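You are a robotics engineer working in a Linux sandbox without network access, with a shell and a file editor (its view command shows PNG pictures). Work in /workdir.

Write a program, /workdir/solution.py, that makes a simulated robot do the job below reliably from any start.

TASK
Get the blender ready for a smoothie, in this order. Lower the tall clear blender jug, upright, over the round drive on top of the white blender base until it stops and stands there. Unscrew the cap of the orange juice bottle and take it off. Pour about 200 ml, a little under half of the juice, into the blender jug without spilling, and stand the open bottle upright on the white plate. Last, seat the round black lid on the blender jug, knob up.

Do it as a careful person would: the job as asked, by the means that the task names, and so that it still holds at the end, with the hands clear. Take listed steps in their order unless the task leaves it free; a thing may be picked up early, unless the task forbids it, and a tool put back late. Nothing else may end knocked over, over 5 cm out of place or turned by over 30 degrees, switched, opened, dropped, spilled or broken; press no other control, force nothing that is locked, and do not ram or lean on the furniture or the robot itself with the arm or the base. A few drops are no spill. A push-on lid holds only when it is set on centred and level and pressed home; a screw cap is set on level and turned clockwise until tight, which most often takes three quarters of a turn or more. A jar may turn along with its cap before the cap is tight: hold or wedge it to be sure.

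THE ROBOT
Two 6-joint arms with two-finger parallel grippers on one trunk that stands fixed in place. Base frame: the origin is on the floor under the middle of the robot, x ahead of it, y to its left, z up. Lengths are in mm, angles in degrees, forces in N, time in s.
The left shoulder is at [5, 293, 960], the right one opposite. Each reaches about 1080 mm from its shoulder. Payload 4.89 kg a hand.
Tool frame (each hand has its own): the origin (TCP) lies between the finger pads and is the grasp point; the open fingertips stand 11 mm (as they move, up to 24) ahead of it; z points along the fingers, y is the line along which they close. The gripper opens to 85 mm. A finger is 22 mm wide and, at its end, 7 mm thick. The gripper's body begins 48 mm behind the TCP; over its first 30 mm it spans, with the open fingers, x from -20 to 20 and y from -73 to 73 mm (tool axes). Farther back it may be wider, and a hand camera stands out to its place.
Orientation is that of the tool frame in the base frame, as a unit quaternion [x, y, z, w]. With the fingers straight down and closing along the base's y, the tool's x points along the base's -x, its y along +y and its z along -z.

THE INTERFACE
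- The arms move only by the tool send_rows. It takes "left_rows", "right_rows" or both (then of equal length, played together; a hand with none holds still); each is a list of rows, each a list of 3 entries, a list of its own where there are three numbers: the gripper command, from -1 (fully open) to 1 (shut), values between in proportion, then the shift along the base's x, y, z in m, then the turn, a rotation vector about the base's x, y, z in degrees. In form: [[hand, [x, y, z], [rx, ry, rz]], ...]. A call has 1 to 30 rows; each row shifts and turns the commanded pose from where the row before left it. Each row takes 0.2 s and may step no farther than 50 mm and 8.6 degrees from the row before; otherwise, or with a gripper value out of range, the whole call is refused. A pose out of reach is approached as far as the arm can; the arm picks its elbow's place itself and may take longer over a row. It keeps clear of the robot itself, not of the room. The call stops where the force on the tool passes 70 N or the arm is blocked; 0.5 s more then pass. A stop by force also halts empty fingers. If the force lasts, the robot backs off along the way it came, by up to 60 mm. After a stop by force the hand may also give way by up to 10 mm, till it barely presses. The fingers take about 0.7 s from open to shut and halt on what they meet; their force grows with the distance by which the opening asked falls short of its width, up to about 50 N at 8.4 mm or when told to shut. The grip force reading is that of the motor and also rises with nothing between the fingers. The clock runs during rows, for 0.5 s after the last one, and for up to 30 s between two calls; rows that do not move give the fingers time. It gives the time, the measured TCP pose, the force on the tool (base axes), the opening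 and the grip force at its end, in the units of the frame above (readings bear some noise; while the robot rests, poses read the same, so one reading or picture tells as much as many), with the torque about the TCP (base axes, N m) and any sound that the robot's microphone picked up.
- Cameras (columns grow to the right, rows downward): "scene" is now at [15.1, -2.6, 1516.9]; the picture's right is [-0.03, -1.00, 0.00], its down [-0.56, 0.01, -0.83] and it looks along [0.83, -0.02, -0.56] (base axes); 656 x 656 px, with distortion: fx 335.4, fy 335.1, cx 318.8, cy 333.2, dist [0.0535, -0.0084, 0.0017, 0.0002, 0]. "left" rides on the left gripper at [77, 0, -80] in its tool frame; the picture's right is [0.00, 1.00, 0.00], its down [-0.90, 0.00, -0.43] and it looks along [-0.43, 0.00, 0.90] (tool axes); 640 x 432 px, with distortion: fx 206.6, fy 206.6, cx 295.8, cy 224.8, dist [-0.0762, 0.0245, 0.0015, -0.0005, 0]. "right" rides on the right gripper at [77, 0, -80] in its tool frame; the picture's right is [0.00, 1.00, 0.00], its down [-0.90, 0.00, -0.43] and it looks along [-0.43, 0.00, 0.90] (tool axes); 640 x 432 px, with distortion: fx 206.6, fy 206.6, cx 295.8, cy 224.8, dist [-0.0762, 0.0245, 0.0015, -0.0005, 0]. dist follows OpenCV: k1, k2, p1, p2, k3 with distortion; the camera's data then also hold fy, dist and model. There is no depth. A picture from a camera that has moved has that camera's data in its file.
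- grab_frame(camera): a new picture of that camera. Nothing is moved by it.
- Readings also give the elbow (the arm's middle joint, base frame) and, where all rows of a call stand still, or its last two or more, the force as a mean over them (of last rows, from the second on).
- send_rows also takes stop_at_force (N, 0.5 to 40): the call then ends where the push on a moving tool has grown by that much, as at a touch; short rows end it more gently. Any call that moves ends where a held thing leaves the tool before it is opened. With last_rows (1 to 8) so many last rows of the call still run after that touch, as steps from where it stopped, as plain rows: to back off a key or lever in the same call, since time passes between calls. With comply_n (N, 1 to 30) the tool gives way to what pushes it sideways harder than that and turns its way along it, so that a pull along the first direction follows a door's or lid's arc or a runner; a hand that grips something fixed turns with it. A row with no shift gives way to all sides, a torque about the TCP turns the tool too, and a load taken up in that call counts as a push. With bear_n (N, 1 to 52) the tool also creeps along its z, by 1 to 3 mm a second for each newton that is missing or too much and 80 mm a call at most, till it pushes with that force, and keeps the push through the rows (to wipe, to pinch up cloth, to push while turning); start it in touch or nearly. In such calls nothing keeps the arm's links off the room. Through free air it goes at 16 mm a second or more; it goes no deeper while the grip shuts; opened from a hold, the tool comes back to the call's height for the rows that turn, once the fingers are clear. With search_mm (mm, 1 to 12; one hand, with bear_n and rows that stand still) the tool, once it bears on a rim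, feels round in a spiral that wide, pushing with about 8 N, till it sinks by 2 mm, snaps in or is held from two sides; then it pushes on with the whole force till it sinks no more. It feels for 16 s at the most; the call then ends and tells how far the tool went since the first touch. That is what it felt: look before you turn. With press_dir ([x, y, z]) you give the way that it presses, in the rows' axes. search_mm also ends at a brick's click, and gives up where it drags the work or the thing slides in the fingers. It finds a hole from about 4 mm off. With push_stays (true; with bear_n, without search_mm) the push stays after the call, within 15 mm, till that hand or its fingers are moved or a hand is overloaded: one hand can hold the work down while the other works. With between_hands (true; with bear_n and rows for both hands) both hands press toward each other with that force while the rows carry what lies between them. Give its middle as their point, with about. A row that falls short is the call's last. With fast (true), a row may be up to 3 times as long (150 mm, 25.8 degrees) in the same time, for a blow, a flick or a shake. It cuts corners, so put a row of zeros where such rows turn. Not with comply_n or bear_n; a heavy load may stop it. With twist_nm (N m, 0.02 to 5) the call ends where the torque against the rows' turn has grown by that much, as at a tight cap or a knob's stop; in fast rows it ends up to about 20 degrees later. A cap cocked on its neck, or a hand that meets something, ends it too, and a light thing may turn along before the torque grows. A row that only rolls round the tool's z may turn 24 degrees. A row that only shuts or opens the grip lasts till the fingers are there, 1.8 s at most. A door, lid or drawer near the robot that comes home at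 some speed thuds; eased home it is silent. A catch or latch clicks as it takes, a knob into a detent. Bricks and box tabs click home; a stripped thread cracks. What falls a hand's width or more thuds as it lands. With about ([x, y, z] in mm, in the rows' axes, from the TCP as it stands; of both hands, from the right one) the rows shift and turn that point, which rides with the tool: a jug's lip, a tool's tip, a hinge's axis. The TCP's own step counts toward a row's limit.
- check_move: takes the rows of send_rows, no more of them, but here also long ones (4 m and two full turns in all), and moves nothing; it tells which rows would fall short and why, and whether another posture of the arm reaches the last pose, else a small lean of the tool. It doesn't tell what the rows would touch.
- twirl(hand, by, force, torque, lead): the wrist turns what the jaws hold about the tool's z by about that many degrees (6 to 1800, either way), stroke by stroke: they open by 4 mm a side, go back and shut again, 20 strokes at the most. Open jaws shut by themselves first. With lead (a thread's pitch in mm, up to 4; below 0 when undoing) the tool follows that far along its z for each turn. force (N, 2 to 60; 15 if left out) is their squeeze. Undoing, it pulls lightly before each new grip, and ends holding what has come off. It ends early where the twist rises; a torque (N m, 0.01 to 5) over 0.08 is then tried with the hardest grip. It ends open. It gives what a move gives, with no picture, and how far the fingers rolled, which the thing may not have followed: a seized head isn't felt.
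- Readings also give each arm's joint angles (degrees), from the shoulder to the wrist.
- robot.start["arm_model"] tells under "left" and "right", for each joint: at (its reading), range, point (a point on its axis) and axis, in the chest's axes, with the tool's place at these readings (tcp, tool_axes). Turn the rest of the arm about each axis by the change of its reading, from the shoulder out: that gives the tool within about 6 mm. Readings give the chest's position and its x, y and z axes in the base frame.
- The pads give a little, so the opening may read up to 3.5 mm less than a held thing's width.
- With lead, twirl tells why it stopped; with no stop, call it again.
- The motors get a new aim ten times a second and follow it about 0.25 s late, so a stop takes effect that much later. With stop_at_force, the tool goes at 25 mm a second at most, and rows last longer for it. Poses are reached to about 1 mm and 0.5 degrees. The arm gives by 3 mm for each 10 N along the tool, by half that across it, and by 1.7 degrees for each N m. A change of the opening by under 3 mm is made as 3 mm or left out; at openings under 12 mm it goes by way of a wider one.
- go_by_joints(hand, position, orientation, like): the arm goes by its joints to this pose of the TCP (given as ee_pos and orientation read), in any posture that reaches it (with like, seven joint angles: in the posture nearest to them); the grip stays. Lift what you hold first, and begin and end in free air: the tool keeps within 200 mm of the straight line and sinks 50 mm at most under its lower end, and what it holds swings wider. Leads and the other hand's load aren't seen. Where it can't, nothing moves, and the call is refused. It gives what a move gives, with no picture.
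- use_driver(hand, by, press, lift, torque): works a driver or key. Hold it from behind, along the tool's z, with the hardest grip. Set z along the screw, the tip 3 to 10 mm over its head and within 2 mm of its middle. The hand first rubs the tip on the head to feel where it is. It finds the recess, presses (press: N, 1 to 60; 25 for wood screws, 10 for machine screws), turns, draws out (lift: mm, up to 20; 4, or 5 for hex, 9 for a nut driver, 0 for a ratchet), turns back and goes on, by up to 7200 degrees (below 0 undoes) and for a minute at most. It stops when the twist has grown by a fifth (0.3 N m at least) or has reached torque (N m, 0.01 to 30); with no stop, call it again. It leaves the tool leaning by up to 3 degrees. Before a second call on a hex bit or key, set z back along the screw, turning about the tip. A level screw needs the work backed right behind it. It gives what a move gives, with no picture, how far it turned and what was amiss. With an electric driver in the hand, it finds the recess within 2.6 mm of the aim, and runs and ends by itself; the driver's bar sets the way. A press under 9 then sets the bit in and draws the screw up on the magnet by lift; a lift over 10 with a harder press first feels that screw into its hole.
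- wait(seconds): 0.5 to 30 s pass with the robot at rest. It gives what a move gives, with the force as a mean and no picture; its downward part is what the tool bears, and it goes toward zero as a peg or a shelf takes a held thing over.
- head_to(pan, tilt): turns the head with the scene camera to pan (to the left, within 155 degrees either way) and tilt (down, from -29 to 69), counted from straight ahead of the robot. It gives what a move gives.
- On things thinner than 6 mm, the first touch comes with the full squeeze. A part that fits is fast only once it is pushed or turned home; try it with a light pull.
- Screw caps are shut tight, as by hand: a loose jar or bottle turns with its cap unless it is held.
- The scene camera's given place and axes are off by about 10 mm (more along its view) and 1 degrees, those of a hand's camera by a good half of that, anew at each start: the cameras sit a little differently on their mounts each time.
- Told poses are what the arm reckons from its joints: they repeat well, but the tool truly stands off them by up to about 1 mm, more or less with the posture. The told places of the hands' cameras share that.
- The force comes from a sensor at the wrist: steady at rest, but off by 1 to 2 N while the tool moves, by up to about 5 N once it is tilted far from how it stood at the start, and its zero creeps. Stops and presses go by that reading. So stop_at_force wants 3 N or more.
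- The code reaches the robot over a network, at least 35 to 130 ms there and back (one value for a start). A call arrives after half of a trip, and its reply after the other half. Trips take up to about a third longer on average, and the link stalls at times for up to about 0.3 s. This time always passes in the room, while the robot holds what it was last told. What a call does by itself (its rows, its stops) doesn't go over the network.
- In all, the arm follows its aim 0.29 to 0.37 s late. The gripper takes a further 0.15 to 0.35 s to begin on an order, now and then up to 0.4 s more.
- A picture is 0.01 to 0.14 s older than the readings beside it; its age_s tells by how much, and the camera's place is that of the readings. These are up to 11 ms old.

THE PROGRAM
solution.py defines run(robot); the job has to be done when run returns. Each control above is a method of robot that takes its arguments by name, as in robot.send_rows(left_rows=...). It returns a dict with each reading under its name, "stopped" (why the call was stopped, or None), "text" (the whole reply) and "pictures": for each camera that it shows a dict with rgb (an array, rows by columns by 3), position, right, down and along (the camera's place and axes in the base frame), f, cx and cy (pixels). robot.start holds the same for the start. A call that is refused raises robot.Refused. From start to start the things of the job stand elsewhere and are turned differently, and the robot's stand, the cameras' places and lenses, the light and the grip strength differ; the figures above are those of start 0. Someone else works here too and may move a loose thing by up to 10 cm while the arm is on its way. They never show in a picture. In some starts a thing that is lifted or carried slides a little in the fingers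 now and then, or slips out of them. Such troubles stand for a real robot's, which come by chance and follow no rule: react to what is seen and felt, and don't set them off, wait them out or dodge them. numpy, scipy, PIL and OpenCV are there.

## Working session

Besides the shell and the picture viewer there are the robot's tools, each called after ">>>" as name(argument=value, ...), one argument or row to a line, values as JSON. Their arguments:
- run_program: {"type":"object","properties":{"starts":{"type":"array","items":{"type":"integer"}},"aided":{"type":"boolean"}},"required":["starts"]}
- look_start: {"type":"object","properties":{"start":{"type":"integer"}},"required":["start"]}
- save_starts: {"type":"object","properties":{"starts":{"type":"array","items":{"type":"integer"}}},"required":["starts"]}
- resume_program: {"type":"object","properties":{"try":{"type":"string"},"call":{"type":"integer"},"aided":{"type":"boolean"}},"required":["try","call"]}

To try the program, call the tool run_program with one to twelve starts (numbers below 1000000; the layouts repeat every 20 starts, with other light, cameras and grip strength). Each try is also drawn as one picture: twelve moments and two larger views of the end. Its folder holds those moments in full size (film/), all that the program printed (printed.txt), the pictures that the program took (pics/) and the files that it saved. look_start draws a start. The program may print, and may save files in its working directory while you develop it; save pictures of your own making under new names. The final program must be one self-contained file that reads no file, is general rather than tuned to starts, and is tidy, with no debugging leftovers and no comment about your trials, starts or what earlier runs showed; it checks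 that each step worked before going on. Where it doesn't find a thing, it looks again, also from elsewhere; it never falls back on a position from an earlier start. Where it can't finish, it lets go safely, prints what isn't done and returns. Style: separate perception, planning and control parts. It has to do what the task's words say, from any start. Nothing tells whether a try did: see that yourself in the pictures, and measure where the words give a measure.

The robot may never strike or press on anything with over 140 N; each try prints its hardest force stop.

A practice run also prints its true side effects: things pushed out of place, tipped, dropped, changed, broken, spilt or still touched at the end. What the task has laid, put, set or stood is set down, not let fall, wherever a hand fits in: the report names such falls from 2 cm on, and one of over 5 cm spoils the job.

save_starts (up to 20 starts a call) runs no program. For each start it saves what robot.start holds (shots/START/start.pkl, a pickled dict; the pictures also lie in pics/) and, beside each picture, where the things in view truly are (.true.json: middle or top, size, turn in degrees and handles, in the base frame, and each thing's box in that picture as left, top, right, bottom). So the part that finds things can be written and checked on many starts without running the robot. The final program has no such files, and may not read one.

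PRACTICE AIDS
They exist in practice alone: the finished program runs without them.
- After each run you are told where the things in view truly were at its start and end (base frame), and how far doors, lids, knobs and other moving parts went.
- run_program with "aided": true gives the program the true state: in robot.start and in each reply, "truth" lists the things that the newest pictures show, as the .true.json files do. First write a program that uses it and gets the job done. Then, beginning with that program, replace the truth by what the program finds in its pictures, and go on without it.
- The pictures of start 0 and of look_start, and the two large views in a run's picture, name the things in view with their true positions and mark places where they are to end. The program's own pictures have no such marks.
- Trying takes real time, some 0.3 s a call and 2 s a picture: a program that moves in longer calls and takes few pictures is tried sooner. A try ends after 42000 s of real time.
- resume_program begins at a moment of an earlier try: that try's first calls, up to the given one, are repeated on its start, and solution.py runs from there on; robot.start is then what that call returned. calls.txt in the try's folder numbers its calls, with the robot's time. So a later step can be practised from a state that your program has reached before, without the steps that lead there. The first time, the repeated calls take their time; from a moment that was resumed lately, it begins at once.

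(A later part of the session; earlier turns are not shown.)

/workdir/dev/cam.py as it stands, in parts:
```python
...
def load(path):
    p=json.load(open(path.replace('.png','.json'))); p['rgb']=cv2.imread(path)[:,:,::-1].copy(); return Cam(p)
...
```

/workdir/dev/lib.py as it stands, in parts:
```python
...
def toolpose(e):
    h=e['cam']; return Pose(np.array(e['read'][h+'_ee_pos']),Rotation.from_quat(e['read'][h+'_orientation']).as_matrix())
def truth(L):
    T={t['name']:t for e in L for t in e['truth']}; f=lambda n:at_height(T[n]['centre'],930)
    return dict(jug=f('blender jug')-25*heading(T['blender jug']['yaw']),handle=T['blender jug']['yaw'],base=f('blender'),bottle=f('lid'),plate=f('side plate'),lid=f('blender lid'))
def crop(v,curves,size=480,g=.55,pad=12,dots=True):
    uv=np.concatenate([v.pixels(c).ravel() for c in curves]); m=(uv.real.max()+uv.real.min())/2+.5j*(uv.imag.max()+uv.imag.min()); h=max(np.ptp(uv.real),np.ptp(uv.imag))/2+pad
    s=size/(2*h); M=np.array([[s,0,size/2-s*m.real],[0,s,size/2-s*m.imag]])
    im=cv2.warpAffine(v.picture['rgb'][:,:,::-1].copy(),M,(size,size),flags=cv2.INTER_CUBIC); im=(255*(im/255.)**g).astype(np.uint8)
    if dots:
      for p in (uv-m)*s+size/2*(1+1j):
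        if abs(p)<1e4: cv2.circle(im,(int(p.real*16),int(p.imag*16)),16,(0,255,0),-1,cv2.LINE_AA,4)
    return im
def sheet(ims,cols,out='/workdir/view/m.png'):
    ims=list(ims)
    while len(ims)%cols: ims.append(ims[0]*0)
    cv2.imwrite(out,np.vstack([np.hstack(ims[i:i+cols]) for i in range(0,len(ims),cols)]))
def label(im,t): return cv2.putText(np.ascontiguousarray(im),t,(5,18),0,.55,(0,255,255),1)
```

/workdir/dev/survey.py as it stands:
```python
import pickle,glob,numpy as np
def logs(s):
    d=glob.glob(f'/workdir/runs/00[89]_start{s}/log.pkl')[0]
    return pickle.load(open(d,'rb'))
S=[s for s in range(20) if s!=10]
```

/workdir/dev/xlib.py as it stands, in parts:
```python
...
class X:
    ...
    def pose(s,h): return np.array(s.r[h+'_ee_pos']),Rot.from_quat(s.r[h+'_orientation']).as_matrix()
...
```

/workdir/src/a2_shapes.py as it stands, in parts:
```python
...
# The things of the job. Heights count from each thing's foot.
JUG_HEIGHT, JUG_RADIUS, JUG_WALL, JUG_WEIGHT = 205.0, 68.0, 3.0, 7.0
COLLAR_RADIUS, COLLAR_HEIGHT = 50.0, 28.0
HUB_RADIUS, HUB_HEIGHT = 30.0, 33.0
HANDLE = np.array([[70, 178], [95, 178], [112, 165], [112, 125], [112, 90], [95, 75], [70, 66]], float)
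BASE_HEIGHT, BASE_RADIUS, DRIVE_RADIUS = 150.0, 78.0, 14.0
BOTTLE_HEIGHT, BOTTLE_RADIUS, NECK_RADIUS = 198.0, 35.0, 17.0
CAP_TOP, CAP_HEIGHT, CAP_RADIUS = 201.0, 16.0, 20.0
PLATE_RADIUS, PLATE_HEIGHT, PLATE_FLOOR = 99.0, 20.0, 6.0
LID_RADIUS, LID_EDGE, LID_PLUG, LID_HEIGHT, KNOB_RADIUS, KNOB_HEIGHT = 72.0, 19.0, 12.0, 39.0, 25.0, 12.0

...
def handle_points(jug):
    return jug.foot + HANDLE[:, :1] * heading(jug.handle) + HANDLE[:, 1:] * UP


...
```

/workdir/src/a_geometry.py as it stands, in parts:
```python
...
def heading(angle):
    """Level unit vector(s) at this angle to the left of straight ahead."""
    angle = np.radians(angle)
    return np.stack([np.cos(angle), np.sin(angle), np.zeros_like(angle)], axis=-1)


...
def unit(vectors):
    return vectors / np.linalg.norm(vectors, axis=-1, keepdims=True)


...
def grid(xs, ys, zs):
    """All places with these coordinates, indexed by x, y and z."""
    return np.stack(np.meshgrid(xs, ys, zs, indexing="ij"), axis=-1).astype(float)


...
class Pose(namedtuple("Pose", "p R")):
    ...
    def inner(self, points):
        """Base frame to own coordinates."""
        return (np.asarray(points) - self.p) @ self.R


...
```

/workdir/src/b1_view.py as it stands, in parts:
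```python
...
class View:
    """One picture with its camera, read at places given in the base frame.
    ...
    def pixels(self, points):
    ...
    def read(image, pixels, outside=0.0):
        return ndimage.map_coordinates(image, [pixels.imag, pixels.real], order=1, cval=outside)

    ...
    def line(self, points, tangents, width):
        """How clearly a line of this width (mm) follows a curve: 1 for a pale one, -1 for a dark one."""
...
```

```bash
cd /workdir && cat > src/b2_things.py <<'EOF'


def circle(feet, radius, height, count=32):
    """Points and anticlockwise tangents of a level circle above each of the feet."""
    angles = np.arange(count) * 360.0 / count
    return feet[..., None, :] + radius * heading(angles) + height * UP, heading(angles + 90)


def facing(view, points, tangents):
    """Which points of a circle lie on the side of an upright cylinder that faces the camera."""
    return np.sum(np.cross(tangents, UP) * (view.pose.p - points), axis=-1) > 0


def flanks(view, feet, radius, heights):
    """Points and tangents of an upright cylinder's two outline edges, with the cylinder on their left."""
    toward = view.pose.p - feet
    angle = np.degrees(np.arctan2(toward[..., 1], toward[..., 0]))[..., None]
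    spread = np.degrees(np.arccos(np.minimum(radius / np.hypot(toward[..., 0], toward[..., 1]), 1)))[..., None]
    sides = np.repeat([1.0, -1.0], len(heights))
    points = feet[..., None, :] + radius * heading(angle + sides * spread) + np.tile(heights, 2)[:, None] * UP
    return points, sides[:, None] * UP


def plate_match(view, feet):
    return view.step(view.light_edges, *circle(feet, PLATE_RADIUS, PLATE_HEIGHT, 48)).mean(axis=-1)


def drive_match(view, feet):
    edge = -view.step(view.light_edges, *circle(feet, DRIVE_RADIUS, BASE_HEIGHT, 16)).mean(axis=-1)
    dark = view.at(view.light, circle(feet, 7, BASE_HEIGHT, 4)[0]).max(axis=-1)
    white = np.percentile(view.at(view.light, circle(feet, 38, BASE_HEIGHT, 12)[0]), 25, axis=-1)
    return edge * np.clip((white - dark) / (0.5 * white + 10), 0, 1)


def bottle_match(view, feet):
    top, bottom = circle(feet, CAP_RADIUS, CAP_TOP, 24), circle(feet, CAP_RADIUS, CAP_TOP - CAP_HEIGHT, 24)
    cap = np.where(facing(view, *top), view.step(view.orange_edges, *bottom), view.step(view.orange_edges, *top))
    body = view.step(view.orange_edges, *flanks(view, feet, BOTTLE_RADIUS, np.linspace(15, 105, 6)))
    inside = view.at(view.orange, circle(feet, 12, CAP_TOP, 6)[0]).mean(axis=-1)
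    return inside * (0.7 * np.maximum(cap, 0).mean(axis=-1) + 0.3 * np.maximum(body, 0).mean(axis=-1))


def hub_match(view, feet):
    return view.step(view.light_edges, *circle(feet, HUB_RADIUS, HUB_HEIGHT)).mean(axis=-1)


def rim_match(view, feet):
    return np.abs(view.line(*circle(feet, RIM_RADIUS, JUG_HEIGHT, 48), JUG_WALL)).mean(axis=-1)


def jug_match(view, feet):
    return 0.6 * hub_match(view, feet) + 0.6 * rim_match(view, feet)


def lid_match(view, feet):
    edge = np.abs(view.step(view.light_edges, *circle(feet, LID_RADIUS, LID_EDGE, 48))).mean(axis=-1)
    knob = np.abs(view.step(view.light_edges, *circle(feet, KNOB_RADIUS, LID_HEIGHT, 24))).mean(axis=-1)
    return 0.5 * (edge + knob)


def locate(match, views, centre, reach, rise=0.0):
    """The foot within reach of centre (along x, y) that the views bear out best, and how well they do."""
    def best(places):
        places = places.reshape(-1, 3)
        fit = np.concatenate([sum(match(view, part) for view in views)
                              for part in np.array_split(places, len(places) // 4000 + 1)])
        return places[fit.argmax()], fit.max() / len(views)

    step = np.clip(min(np.linalg.norm(view.pose.p - centre - 100 * UP) for view in views) / 100, 1.5, 4.0)
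    spans = np.r_[np.broadcast_to(reach, 2), rise] // step
    foot, fit = best(centre + step * grid(*(np.arange(-span, span + 1) for span in spans)))
    for size in (step / 3, step / 12):
        foot, fit = best(foot + size * grid(*(np.arange(-3, 4) if span else [0] for span in spans)))
    return foot, fit
EOF
python3 - <<'EOF'
p='/workdir/src/a2_shapes.py'; s=open(p).read()
s=s.replace("HUB_RADIUS, HUB_HEIGHT = 30.0, 33.0","HUB_RADIUS, HUB_HEIGHT, RIM_RADIUS = 29.1, 31.0, 68.0").replace("150.0, 78.0, 14.0","150.0, 78.0, 14.6").replace("= 99.0, 20.0, 6.0","= 100.0, 20.5, 6.0")
open(p,'w').write(s)
EOF
cat > dev/t_shape.py <<'EOF'
from lib import *
M=pickle.load(open('lm.pkl','rb'))
V=[]
for s in S:
    L=logs(s); T=truth(L)
    V+=[(s,e['tag'],View(e['pic'],M[s,e['cam']]),T) for e in L if e['tag'] in('left1','left3','left4','right2','left5')]
import matplotlib; matplotlib.use('Agg')
EOF
python3 -c "import matplotlib" ; cat > dev/t_shape.py <<'EOF'
from lib import *
M=pickle.load(open('lm.pkl','rb'))
def accumulate(name,rs,zs,tags,maxd):
    A=np.zeros((3,len(zs),len(rs))); n=0
    for s in S:
        L=logs(s); T=truth(L)
        for e in L:
            if e['tag'] not in tags: continue
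            v=View(e['pic'],M[s,e['cam']]); px=v.pixels(T[name]+zs.mean()*UP)
            if not(40<px.real<600 and 30<px.imag<270) or np.linalg.norm(v.pose.p-T[name])>maxd: continue
            a=np.arange(48)*7.5; P=T[name]+zs[:,None,None,None]*UP+rs[None,:,None,None]*heading(a)
            st=v.step(v.light_edges,P,heading(a+90)); A[0]+=st.mean(-1); A[1]+=np.abs(st).mean(-1); A[2]+=np.abs(v.line(P,heading(a+90),3)).mean(-1); n+=1
    return A/n,n
ims=[]
for name,rs,zs,tags,maxd in(('jug',np.arange(15,80,.5),np.arange(0,65,.5),('left1','left3','left4','right2','left5','left2','right3'),520),('jug',np.arange(30,95,.5),np.arange(160,225,.5),('left1','left3','left4','right2','left2','right3'),560),('lid',np.arange(15,80,.5),np.arange(-10,55,.5),('left1','left2','left3','left4','left6'),560)):
    A,n=accumulate(name,rs,zs,tags,maxd); print(name,n)
    for k,a in enumerate(A):
        a=np.abs(a); pk=np.argwhere((a==ndimage.maximum_filter(a,13))&(a>.55*a.max())); print('  ',k,[(float(rs[j]),float(zs[i]),round(float(A[k][i,j]),2)) for i,j in pk])
        ims.append(cv2.resize(cv2.applyColorMap((255*a[::-1]/a.max()).astype(np.uint8),cv2.COLORMAP_TURBO),(390,390)))
sheet(ims,3)
EOF
cd dev && python3 t_shape.py
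```

```text
jug 103
   0 [(29.5, 29.0, 0.63)]
   1 [(52.0, 2.5, 0.36), (46.0, 25.0, 0.4), (29.5, 29.0, 0.64), (50.0, 33.0, 0.36), (59.5, 62.5, 0.36)]
   2 [(69.5, 0.0, 0.06), (47.0, 5.0, 0.09), (50.0, 15.5, 0.07), (51.0, 25.0, 0.09), (47.0, 30.5, 0.1), (51.5, 38.0, 0.06), (57.0, 45.0, 0.06), (41.0, 47.0, 0.06), (59.0, 54.5, 0.07), (61.5, 64.5, 0.06)]
jug 91
   0 [(66.5, 207.0, -0.2), (70.5, 207.0, 0.18)]
   1 [(67.0, 160.0, 0.2), (67.5, 165.0, 0.2), (68.5, 171.5, 0.21), (69.0, 178.5, 0.2), (69.0, 184.0, 0.2), (70.0, 207.5, 0.36)]
   2 [(68.5, 207.0, 0.14)]
lid 86
   0 [(24.0, 40.5, 0.36)]
   1 [(72.5, 26.0, 0.34), (79.5, 38.0, 0.23), (24.0, 40.5, 0.39)]
   2 [(73.0, 17.5, 0.09), (76.5, 25.0, 0.08), (70.5, 29.0, 0.1), (21.5, 31.5, 0.1), (22.0, 41.0, 0.11), (28.5, 41.0, 0.1)]Traceback (most recent call last):
  File "<string>", line 1, in <module>
    import matplotlib
ModuleNotFoundError: No module named 'matplotlib'
```

View /workdir/view/m.png

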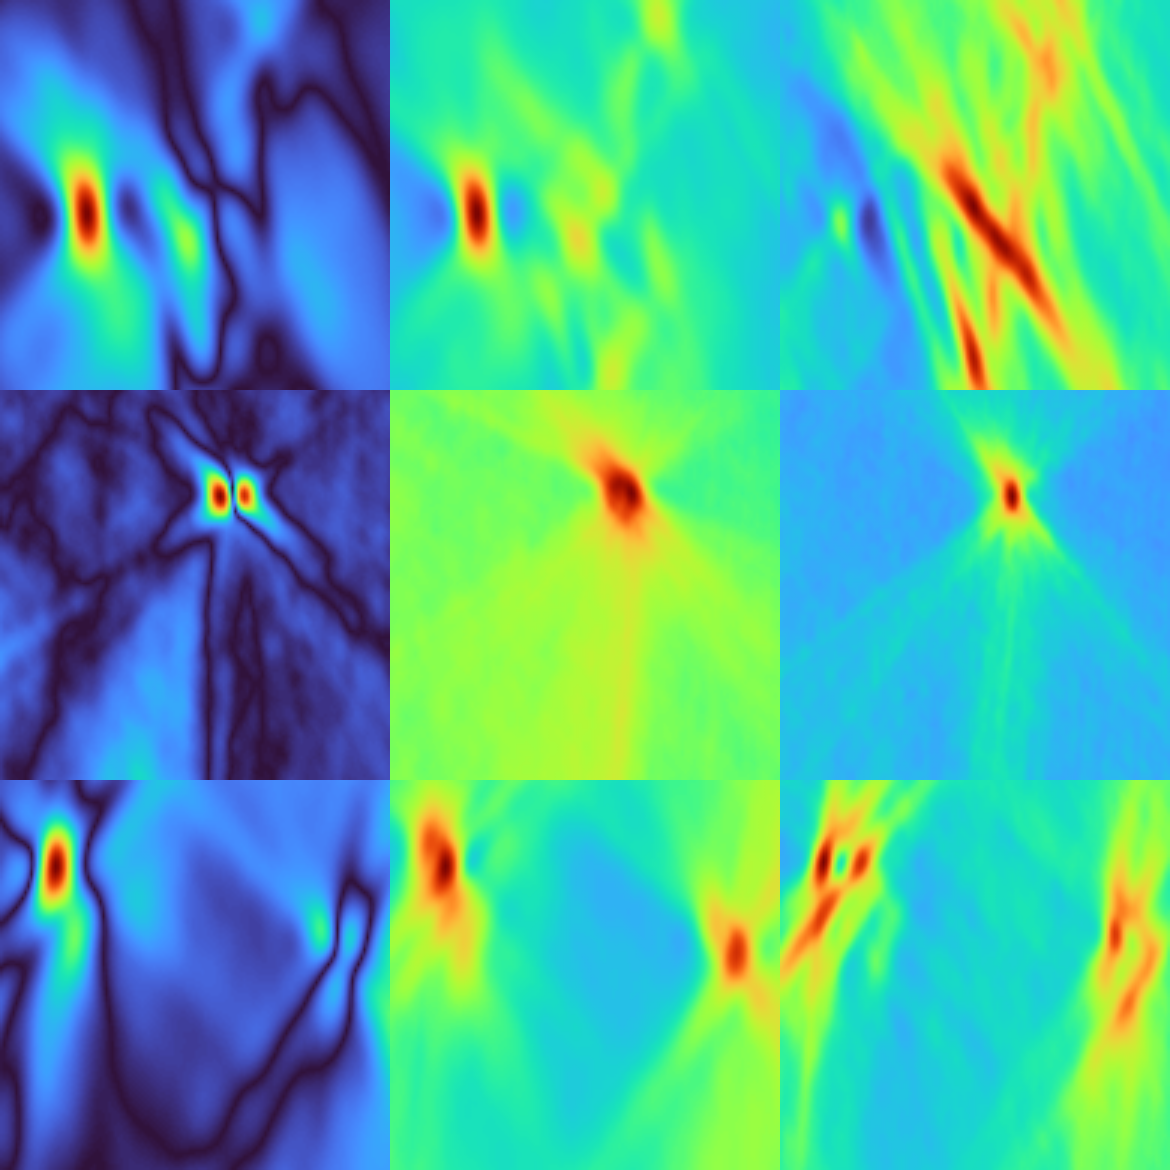

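```bash
cd /workdir && python3 - <<'EOF'
p='/workdir/src/a2_shapes.py'; s=open(p).read()
s=s.replace("HUB_RADIUS, HUB_HEIGHT, RIM_RADIUS = 29.1, 31.0, 68.0","HUB_RADIUS, HUB_HEIGHT = 29.5, 29.0").replace("= 205.0, 68.0, 3.0, 7.0","= 206.5, 68.5, 3.0, 7.0")
s=s.replace("72.0, 19.0, 12.0, 39.0, 25.0, 12.0","72.5, 26.0, 12.0, 40.0, 24.0, 12.0")
open(p,'w').write(s)
p='/workdir/src/b2_things.py'; s=open(p).read()
s=s.replace("RIM_RADIUS","JUG_RADIUS").replace("knob = np.abs(view.step(view.light_edges, *circle(feet, KNOB_RADIUS, LID_HEIGHT, 24))).mean(axis=-1)","knob = view.step(view.light_edges, *circle(feet, KNOB_RADIUS, LID_HEIGHT, 24)).mean(axis=-1)")
open(p,'w').write(s)
EOF
cat > dev/t_find.py <<'EOF'
from lib import *
M=pickle.load(open('mounts.pkl','rb')); rooms=pickle.load(open('rooms.pkl','rb'))
tests=[('plate',plate_match,[('right1',),('right3',),('start_right',)],(130,-400,130,200)),('base',drive_match,[('left0',),('left5',),('left3',),('left6',),('left0','right0'),('right5',)],(370,0,220,250)),
('bottle',bottle_match,[('right1',),('right3',),('right2',),('left3',),('left6',)],(130,-100,130,300)),('jug',jug_match,[('left3',),('left6',),('left1',),('right2',),('left6','right3')],(130,100,130,300)),('lid',lid_match,[('left1',),('left6',),('left3',),('left6','left1')],(130,380,130,220))]
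which=sys.argv[1:]; R={}
for s in S:
    L=logs(s); T=truth(L); f=rooms[s][1]
    V={(e['tag'] if e['tag']!='start' else 'start_'+e['cam']):View(e['pic'],M[s,e['cam']]) for e in L if e['cam']!='scene'}
    for n,m,sets,(x,y,rx,ry) in tests:
        if which and n not in which: continue
        for tags in sets:
            vs=[V[t] for t in tags]; t=time.time(); p,q=locate(m,vs,np.array([f+x,y,930.]),(rx,ry)); t=time.time()-t
            G=grid(np.arange(-110,111,3),np.arange(-110,111,3),[0]).reshape(-1,3); G=G[np.linalg.norm(G,axis=1)>20]+T[n]; q2=(sum(m(v,G) for v in vs)/len(vs)).max()
            R.setdefault((n,tags),[]).append(np.r_[(p-T[n])[:2],q,q2,t,s])
for k,a in R.items():
    a=np.array(a); ok=np.hypot(a[:,0],a[:,1])<8
    print(k,'ok',ok.sum(),'mean',a[ok,:2].mean(0),'sd',a[ok,:2].std(0),'fit min/med',a[ok,2].min().round(2),np.median(a[ok,2]).round(2),'rival max',a[ok,3].max().round(2),'t',a[:,4].mean().round(1),'bad',[(int(r[5]),round(float(r[2]),2)) for r in a[~ok]])
EOF
cd dev && (python3 t_find.py plate base bottle > /tmp/o1 & python3 t_find.py jug lid > /tmp/o2; wait; cat /tmp/o1 /tmp/o2)
```

```text
('plate', ('right1',)) ok 19 mean [ 1.7  -0.26] sd [0.8  0.76] fit min/med 0.81 0.88 rival max 0.23 t 0.1 bad []
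('plate', ('right3',)) ok 19 mean [ 1.75 -0.16] sd [0.85 0.72] fit min/med 0.75 0.88 rival max 0.24 t 0.1 bad []
('plate', ('start_right',)) ok 19 mean [ 2.21 -0.21] sd [1.15 0.96] fit min/med 0.66 0.86 rival max 0.34 t 0.1 bad []
('base', ('left0',)) ok 19 mean [ 1.7  -1.16] sd [0.97 0.73] fit min/med 0.8 0.89 rival max 0.43 t 0.1 bad []
('base', ('left5',)) ok 19 mean [ 1.1  -0.27] sd [1.18 0.88] fit min/med 0.87 0.89 rival max 0.45 t 0.1 bad []
('base', ('left3',)) ok 12 mean [ 1.97 -0.11] sd [2.59 1.7 ] fit min/med 0.4 0.87 rival max 0.46 t 0.1 bad [(1, 0.38), (2, 0.48), (8, 0.43), (11, 0.37), (12, 0.47), (14, 0.45), (19, 0.42)]
('base', ('left6',)) ok 15 mean [ 1.  -1.4] sd [1.53 1.25] fit min/med 0.85 0.88 rival max 0.33 t 0.1 bad [(0, 0.41), (4, 0.42), (7, 0.42), (17, 0.42)]
('base', ('left0', 'right0')) ok 19 mean [1.67 0.39] sd [1.01 0.94] fit min/med 0.65 0.83 rival max 0.34 t 0.2 bad []
('base', ('right5',)) ok 17 mean [2.16 1.31] sd [1.13 1.19] fit min/med 0.87 0.9 rival max 0.43 t 0.1 bad [(0, 0.88), (16, 0.85)]
('bottle', ('right1',)) ok 19 mean [2.21 2.57] sd [0.65 0.99] fit min/med 0.54 0.61 rival max 0.37 t 0.2 bad []
('bottle', ('right3',)) ok 19 mean [2.09 0.33] sd [0.72 0.88] fit min/med 0.53 0.58 rival max 0.3 t 0.2 bad []
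('bottle', ('right2',)) ok 19 mean [0.51 2.54] sd [0.87 1.24] fit min/med 0.33 0.6 rival max 0.41 t 0.2 bad []
('bottle', ('left3',)) ok 17 mean [ 0.08 -1.2 ] sd [1.25 1.7 ] fit min/med 0.37 0.65 rival max 0.32 t 0.1 bad [(7, 0.25), (12, 0.31)]
('bottle', ('left6',)) ok 13 mean [-0.64 -0.26] sd [1.07 2.56] fit min/med 0.43 0.62 rival max 0.33 t 0.1 bad [(0, 0.27), (6, 0.29), (7, 0.11), (12, 0.3), (16, 0.33), (17, 0.3)]
('jug', ('left3',)) ok 19 mean [-0.9  -0.09] sd [0.83 0.4 ] fit min/med 0.52 0.64 rival max 0.25 t 0.3 bad []
('jug', ('left6',)) ok 19 mean [-1.12  0.36] sd [1.02 0.71] fit min/med 0.51 0.57 rival max 0.32 t 0.2 bad []
('jug', ('left1',)) ok 19 mean [-0.7   0.11] sd [0.85 0.7 ] fit min/med 0.49 0.53 rival max 0.23 t 0.2 bad []
('jug', ('right2',)) ok 13 mean [-0.35  1.65] sd [1.68 1.57] fit min/med 0.27 0.36 rival max 0.27 t 0.2 bad [(1, 0.26), (3, 0.26), (4, 0.24), (5, 0.3), (8, 0.28), (9, 0.25)]
('jug', ('left6', 'right3')) ok 19 mean [-0.02  0.49] sd [0.65 0.47] fit min/med 0.43 0.52 rival max 0.21 t 0.5 bad []
('lid', ('left1',)) ok 16 mean [-1.6  0.3] sd [1.1  0.79] fit min/med 0.3 0.36 rival max 0.27 t 0.1 bad [(6, 0.31), (8, 0.3), (12, 0.27)]
('lid', ('left6',)) ok 12 mean [-2.31  0.67] sd [0.76 0.67] fit min/med 0.31 0.36 rival max 0.27 t 0.1 bad [(1, 0.32), (3, 0.3), (12, 0.31), (13, 0.32), (15, 0.32), (16, 0.29), (17, 0.27)]
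('lid', ('left3',)) ok 19 mean [-2.33 -0.7 ] sd [0.68 0.97] fit min/med 0.48 0.51 rival max 0.34 t 0.1 bad []
('lid', ('left6', 'left1')) ok 16 mean [-1.95  0.35] sd [0.84 0.79] fit min/med 0.28 0.35 rival max 0.23 t 0.3 bad [(6, 0.29), (12, 0.28), (16, 0.28)]
```

```bash
cd /workdir/dev && cat > t_lr.py <<'EOF'
from lib import *
M=pickle.load(open('mounts.pkl','rb')); LM=pickle.load(open('lm.pkl','rb')); BA=pickle.load(open('ba.pkl','rb'))
for h in('left','right'):
    a,b,c=(np.array([Q[s,h] for s in S]) for Q in(M,LM,BA)); print(h,'sil',a.mean(0),'lm',b.mean(0),'ba',c.mean(0),'\n   sil-lm',(a-b).mean(0),(a-b).std(0))
    for tag in(0,1,2,3,4,5):
        o=[]
        for s in S:
            e=[e for e in logs(s) if e['tag']==f'{h}{tag}'][0]; t=toolpose(e); v=View(e['pic']); o.append(np.r_[t.inner(v.pose.p)-[77,0,-80],Rotation.from_matrix(t.R.T@v.pose.R).as_rotvec(degrees=True)])
        print('   ',tag,np.mean(o,0),np.std(o,0))
EOF
python3 t_lr.py
```

```text
left sil [ 0.08 -0.05 -2.2  -0.19  0.   -0.06] lm [-0.42  0.9  -2.99 -0.25  0.04  0.08] ba [ 0.38  0.7  -2.35 -0.19 -0.02 -0.06] 
   sil-lm [ 0.5  -0.95  0.78  0.07 -0.03 -0.14] [1.18 0.65 0.73 0.1  0.12 0.08]
    0 [ -0.69  -0.25  -0.57 -20.08 -20.03  88.36] [0.38 0.65 0.46 0.07 0.07 0.05]
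    1 [ -0.3   -0.2   -1.1  -19.98 -19.91  88.38] [0.71 0.55 0.29 0.08 0.09 0.06]
    2 [ -0.52  -0.14  -0.88 -20.01 -20.    88.35] [0.53 0.61 0.32 0.09 0.08 0.05]
    3 [ -0.16  -0.18  -1.08 -19.94 -20.01  88.4 ] [0.59 0.63 0.28 0.09 0.07 0.05]
    4 [ -0.32  -0.03  -1.1  -20.   -19.96  88.4 ] [0.53 0.7  0.29 0.07 0.09 0.08]
    5 [ -0.57  -0.22  -0.92 -19.98 -19.99  88.34] [0.47 0.65 0.44 0.06 0.08 0.08]
right sil [-0.77  2.14 -2.26 -0.46  0.01 -0.01] lm [-0.74  1.17 -1.54 -0.39 -0.04  0.05] ba [-1.01  2.01 -1.32 -0.24 -0.   -0.01] 
   sil-lm [-0.02  0.96 -0.72 -0.07  0.05 -0.07] [0.57 0.67 0.53 0.14 0.07 0.08]
    0 [  0.31  -0.13   1.05 -20.04 -20.03  88.35] [0.4  0.52 0.53 0.07 0.11 0.05]
    1 [ -0.43  -0.08   0.64 -19.92 -19.94  88.37] [0.54 0.5  0.27 0.09 0.1  0.06]
    2 [  0.13  -0.24   0.72 -19.99 -20.    88.37] [0.57 0.46 0.21 0.07 0.09 0.05]
    3 [ -0.21  -0.08   0.64 -19.98 -19.94  88.35] [0.61 0.5  0.23 0.06 0.1  0.06]
    4 [ -0.02   0.1    0.77 -19.99 -20.01  88.33] [0.51 0.66 0.37 0.09 0.07 0.07]
    5 [  0.24  -0.16   0.73 -20.   -19.97  88.38] [0.45 0.49 0.33 0.06 0.1  0.06]
```

```bash
cd /workdir/dev && cat > t_lid.py <<'EOF'
from lib import *
M=pickle.load(open('mounts.pkl','rb')); ims=[]
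for s in (6,8,12,16):
    L=logs(s); T=truth(L); V={e['tag']:View(e['pic'],M[s,e['cam']]) for e in L if e['cam']=='left'}
    for t in('left1','left6','left3','left4','start'):
        v=V[t]; f=T['lid']; c=[circle(f,LID_RADIUS,LID_EDGE,16),circle(f,KNOB_RADIUS,LID_HEIGHT,8)]
        e=np.abs(v.step(v.light_edges,*circle(f,LID_RADIUS,LID_EDGE,48))).mean(); k=v.step(v.light_edges,*circle(f,KNOB_RADIUS,LID_HEIGHT,24)).mean()
        ims.append(label(crop(v,[a[0] for a in c],360,.45),f'{s} {t} {e:.2f} {k:.2f}'))
sheet(ims,5)
EOF
python3 t_lid.py
```

```text
(no output)
```

View /workdir/view/m.png

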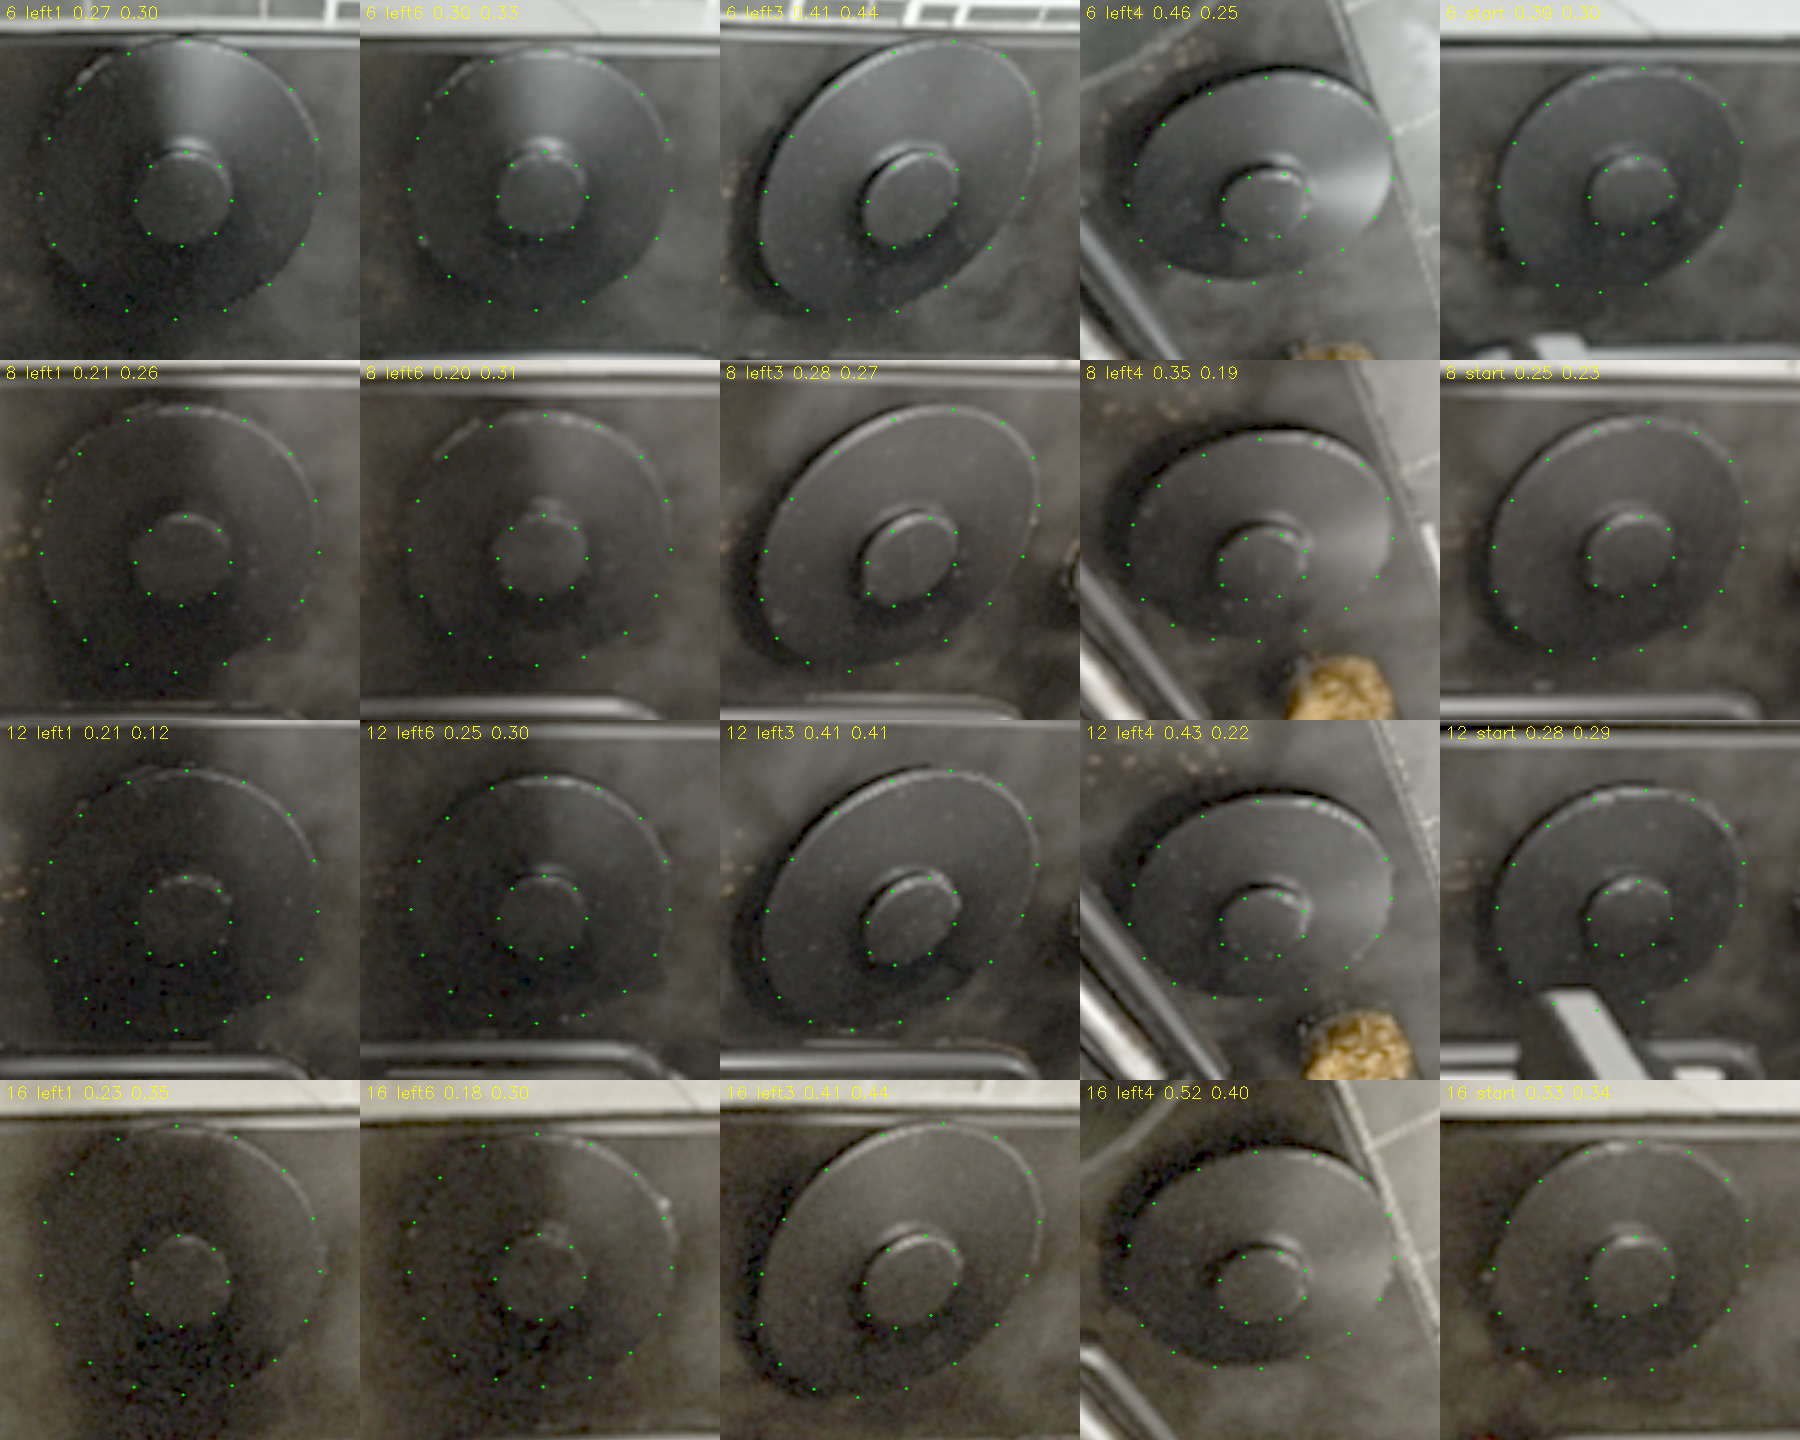

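```bash
cd /workdir/dev && cat > t_h.py <<'EOF'
from lib import *
M=pickle.load(open('mounts.pkl','rb')); ims=[]
for s in (2,5,7,12):
    L=logs(s); T=truth(L); V={e['tag']:View(e['pic'],M[s,e['cam']]) for e in L if e['cam']!='scene'}; V['scene']=View(L[0]['pic'])
    for t in('left1','left6','left3','right3','scene'):
        v=V[t]; f=T['jug']; c=[handle_points(Jug(f,T['handle'])),circle(f,JUG_RADIUS,JUG_HEIGHT,8)[0],circle(f,50,0,6)[0]]
        ims.append(label(crop(v,c,380,.45),f'{s} {t}'))
sheet(ims,5)
EOF
python3 t_h.py
```

```text
(no output)
```

View /workdir/view/m.png

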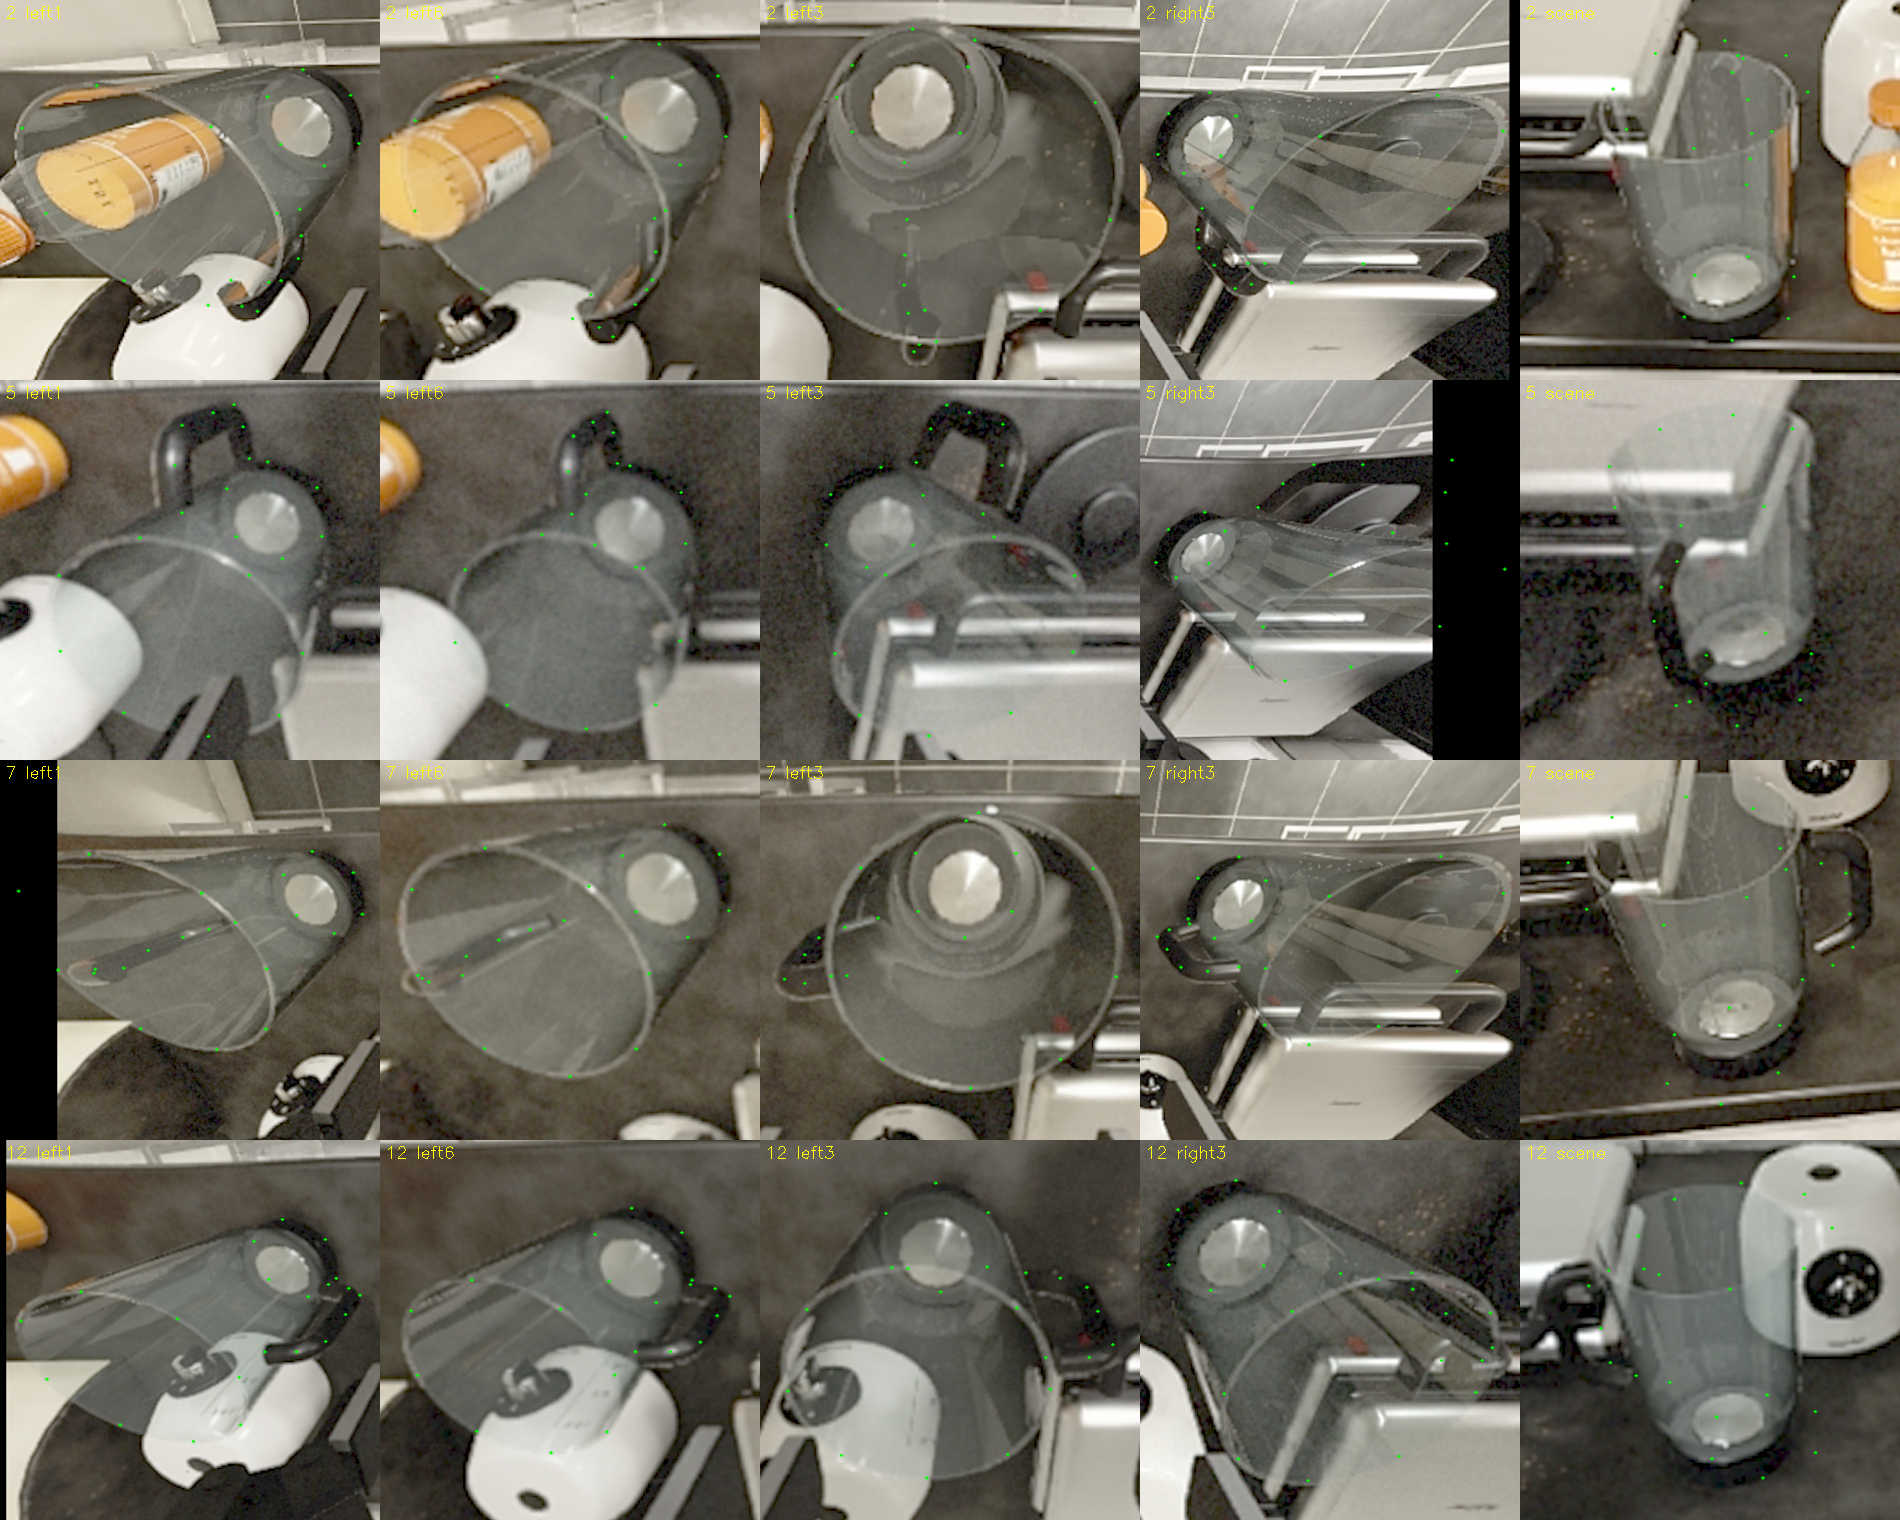

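```bash
cd /workdir/dev && cat > t_h2.py <<'EOF'
from lib import *
M=pickle.load(open('mounts.pkl','rb')); rs=np.arange(-100,135,1.); zs=np.arange(-10,230,1.)
A=np.zeros((len(zs),len(rs))); B=A.copy(); W=A.copy()
for s in S:
    L=logs(s); T=truth(L)
    for e in L:
        if e['cam']=='scene' or '_g' in e['tag']: continue
        v=View(e['pic'],M[s,e['cam']]); P=T['jug']+zs[:,None,None]*UP+rs[None,:,None]*heading(T['handle'])
        d=unit(T['jug']+120*UP-v.pose.p); w=abs(d@heading(T['handle']+90))**4
        px=v.pixels(P); ok=(px.real>2)&(px.real<637)&(px.imag>2)&(px.imag<270)
        A+=w*ok*np.log(v.read(v.light,px)+10); B+=w*ok*np.abs(v.read(v.light_edges,px)); W+=w*ok
ims=[]
for a in(A/W,B/W):
    im=cv2.resize(cv2.normalize(a[::-1],None,0,255,cv2.NORM_MINMAX).astype(np.uint8),None,fx=3.5,fy=3.5,interpolation=cv2.INTER_CUBIC); im=cv2.cvtColor(im,8)
    for r in range(-100,135,10):
        for z in range(0,230,10): cv2.circle(im,(int((r+100.5)*3.5),int((229.5-z)*3.5)),2 if r%50==0 and z%50==0 else 1,(0,255,0) if r%50 or z%50 else (0,0,255),-1)
    ims.append(im)
sheet(ims,2)
EOF
python3 t_h2.py
```

```text
(no output)
```

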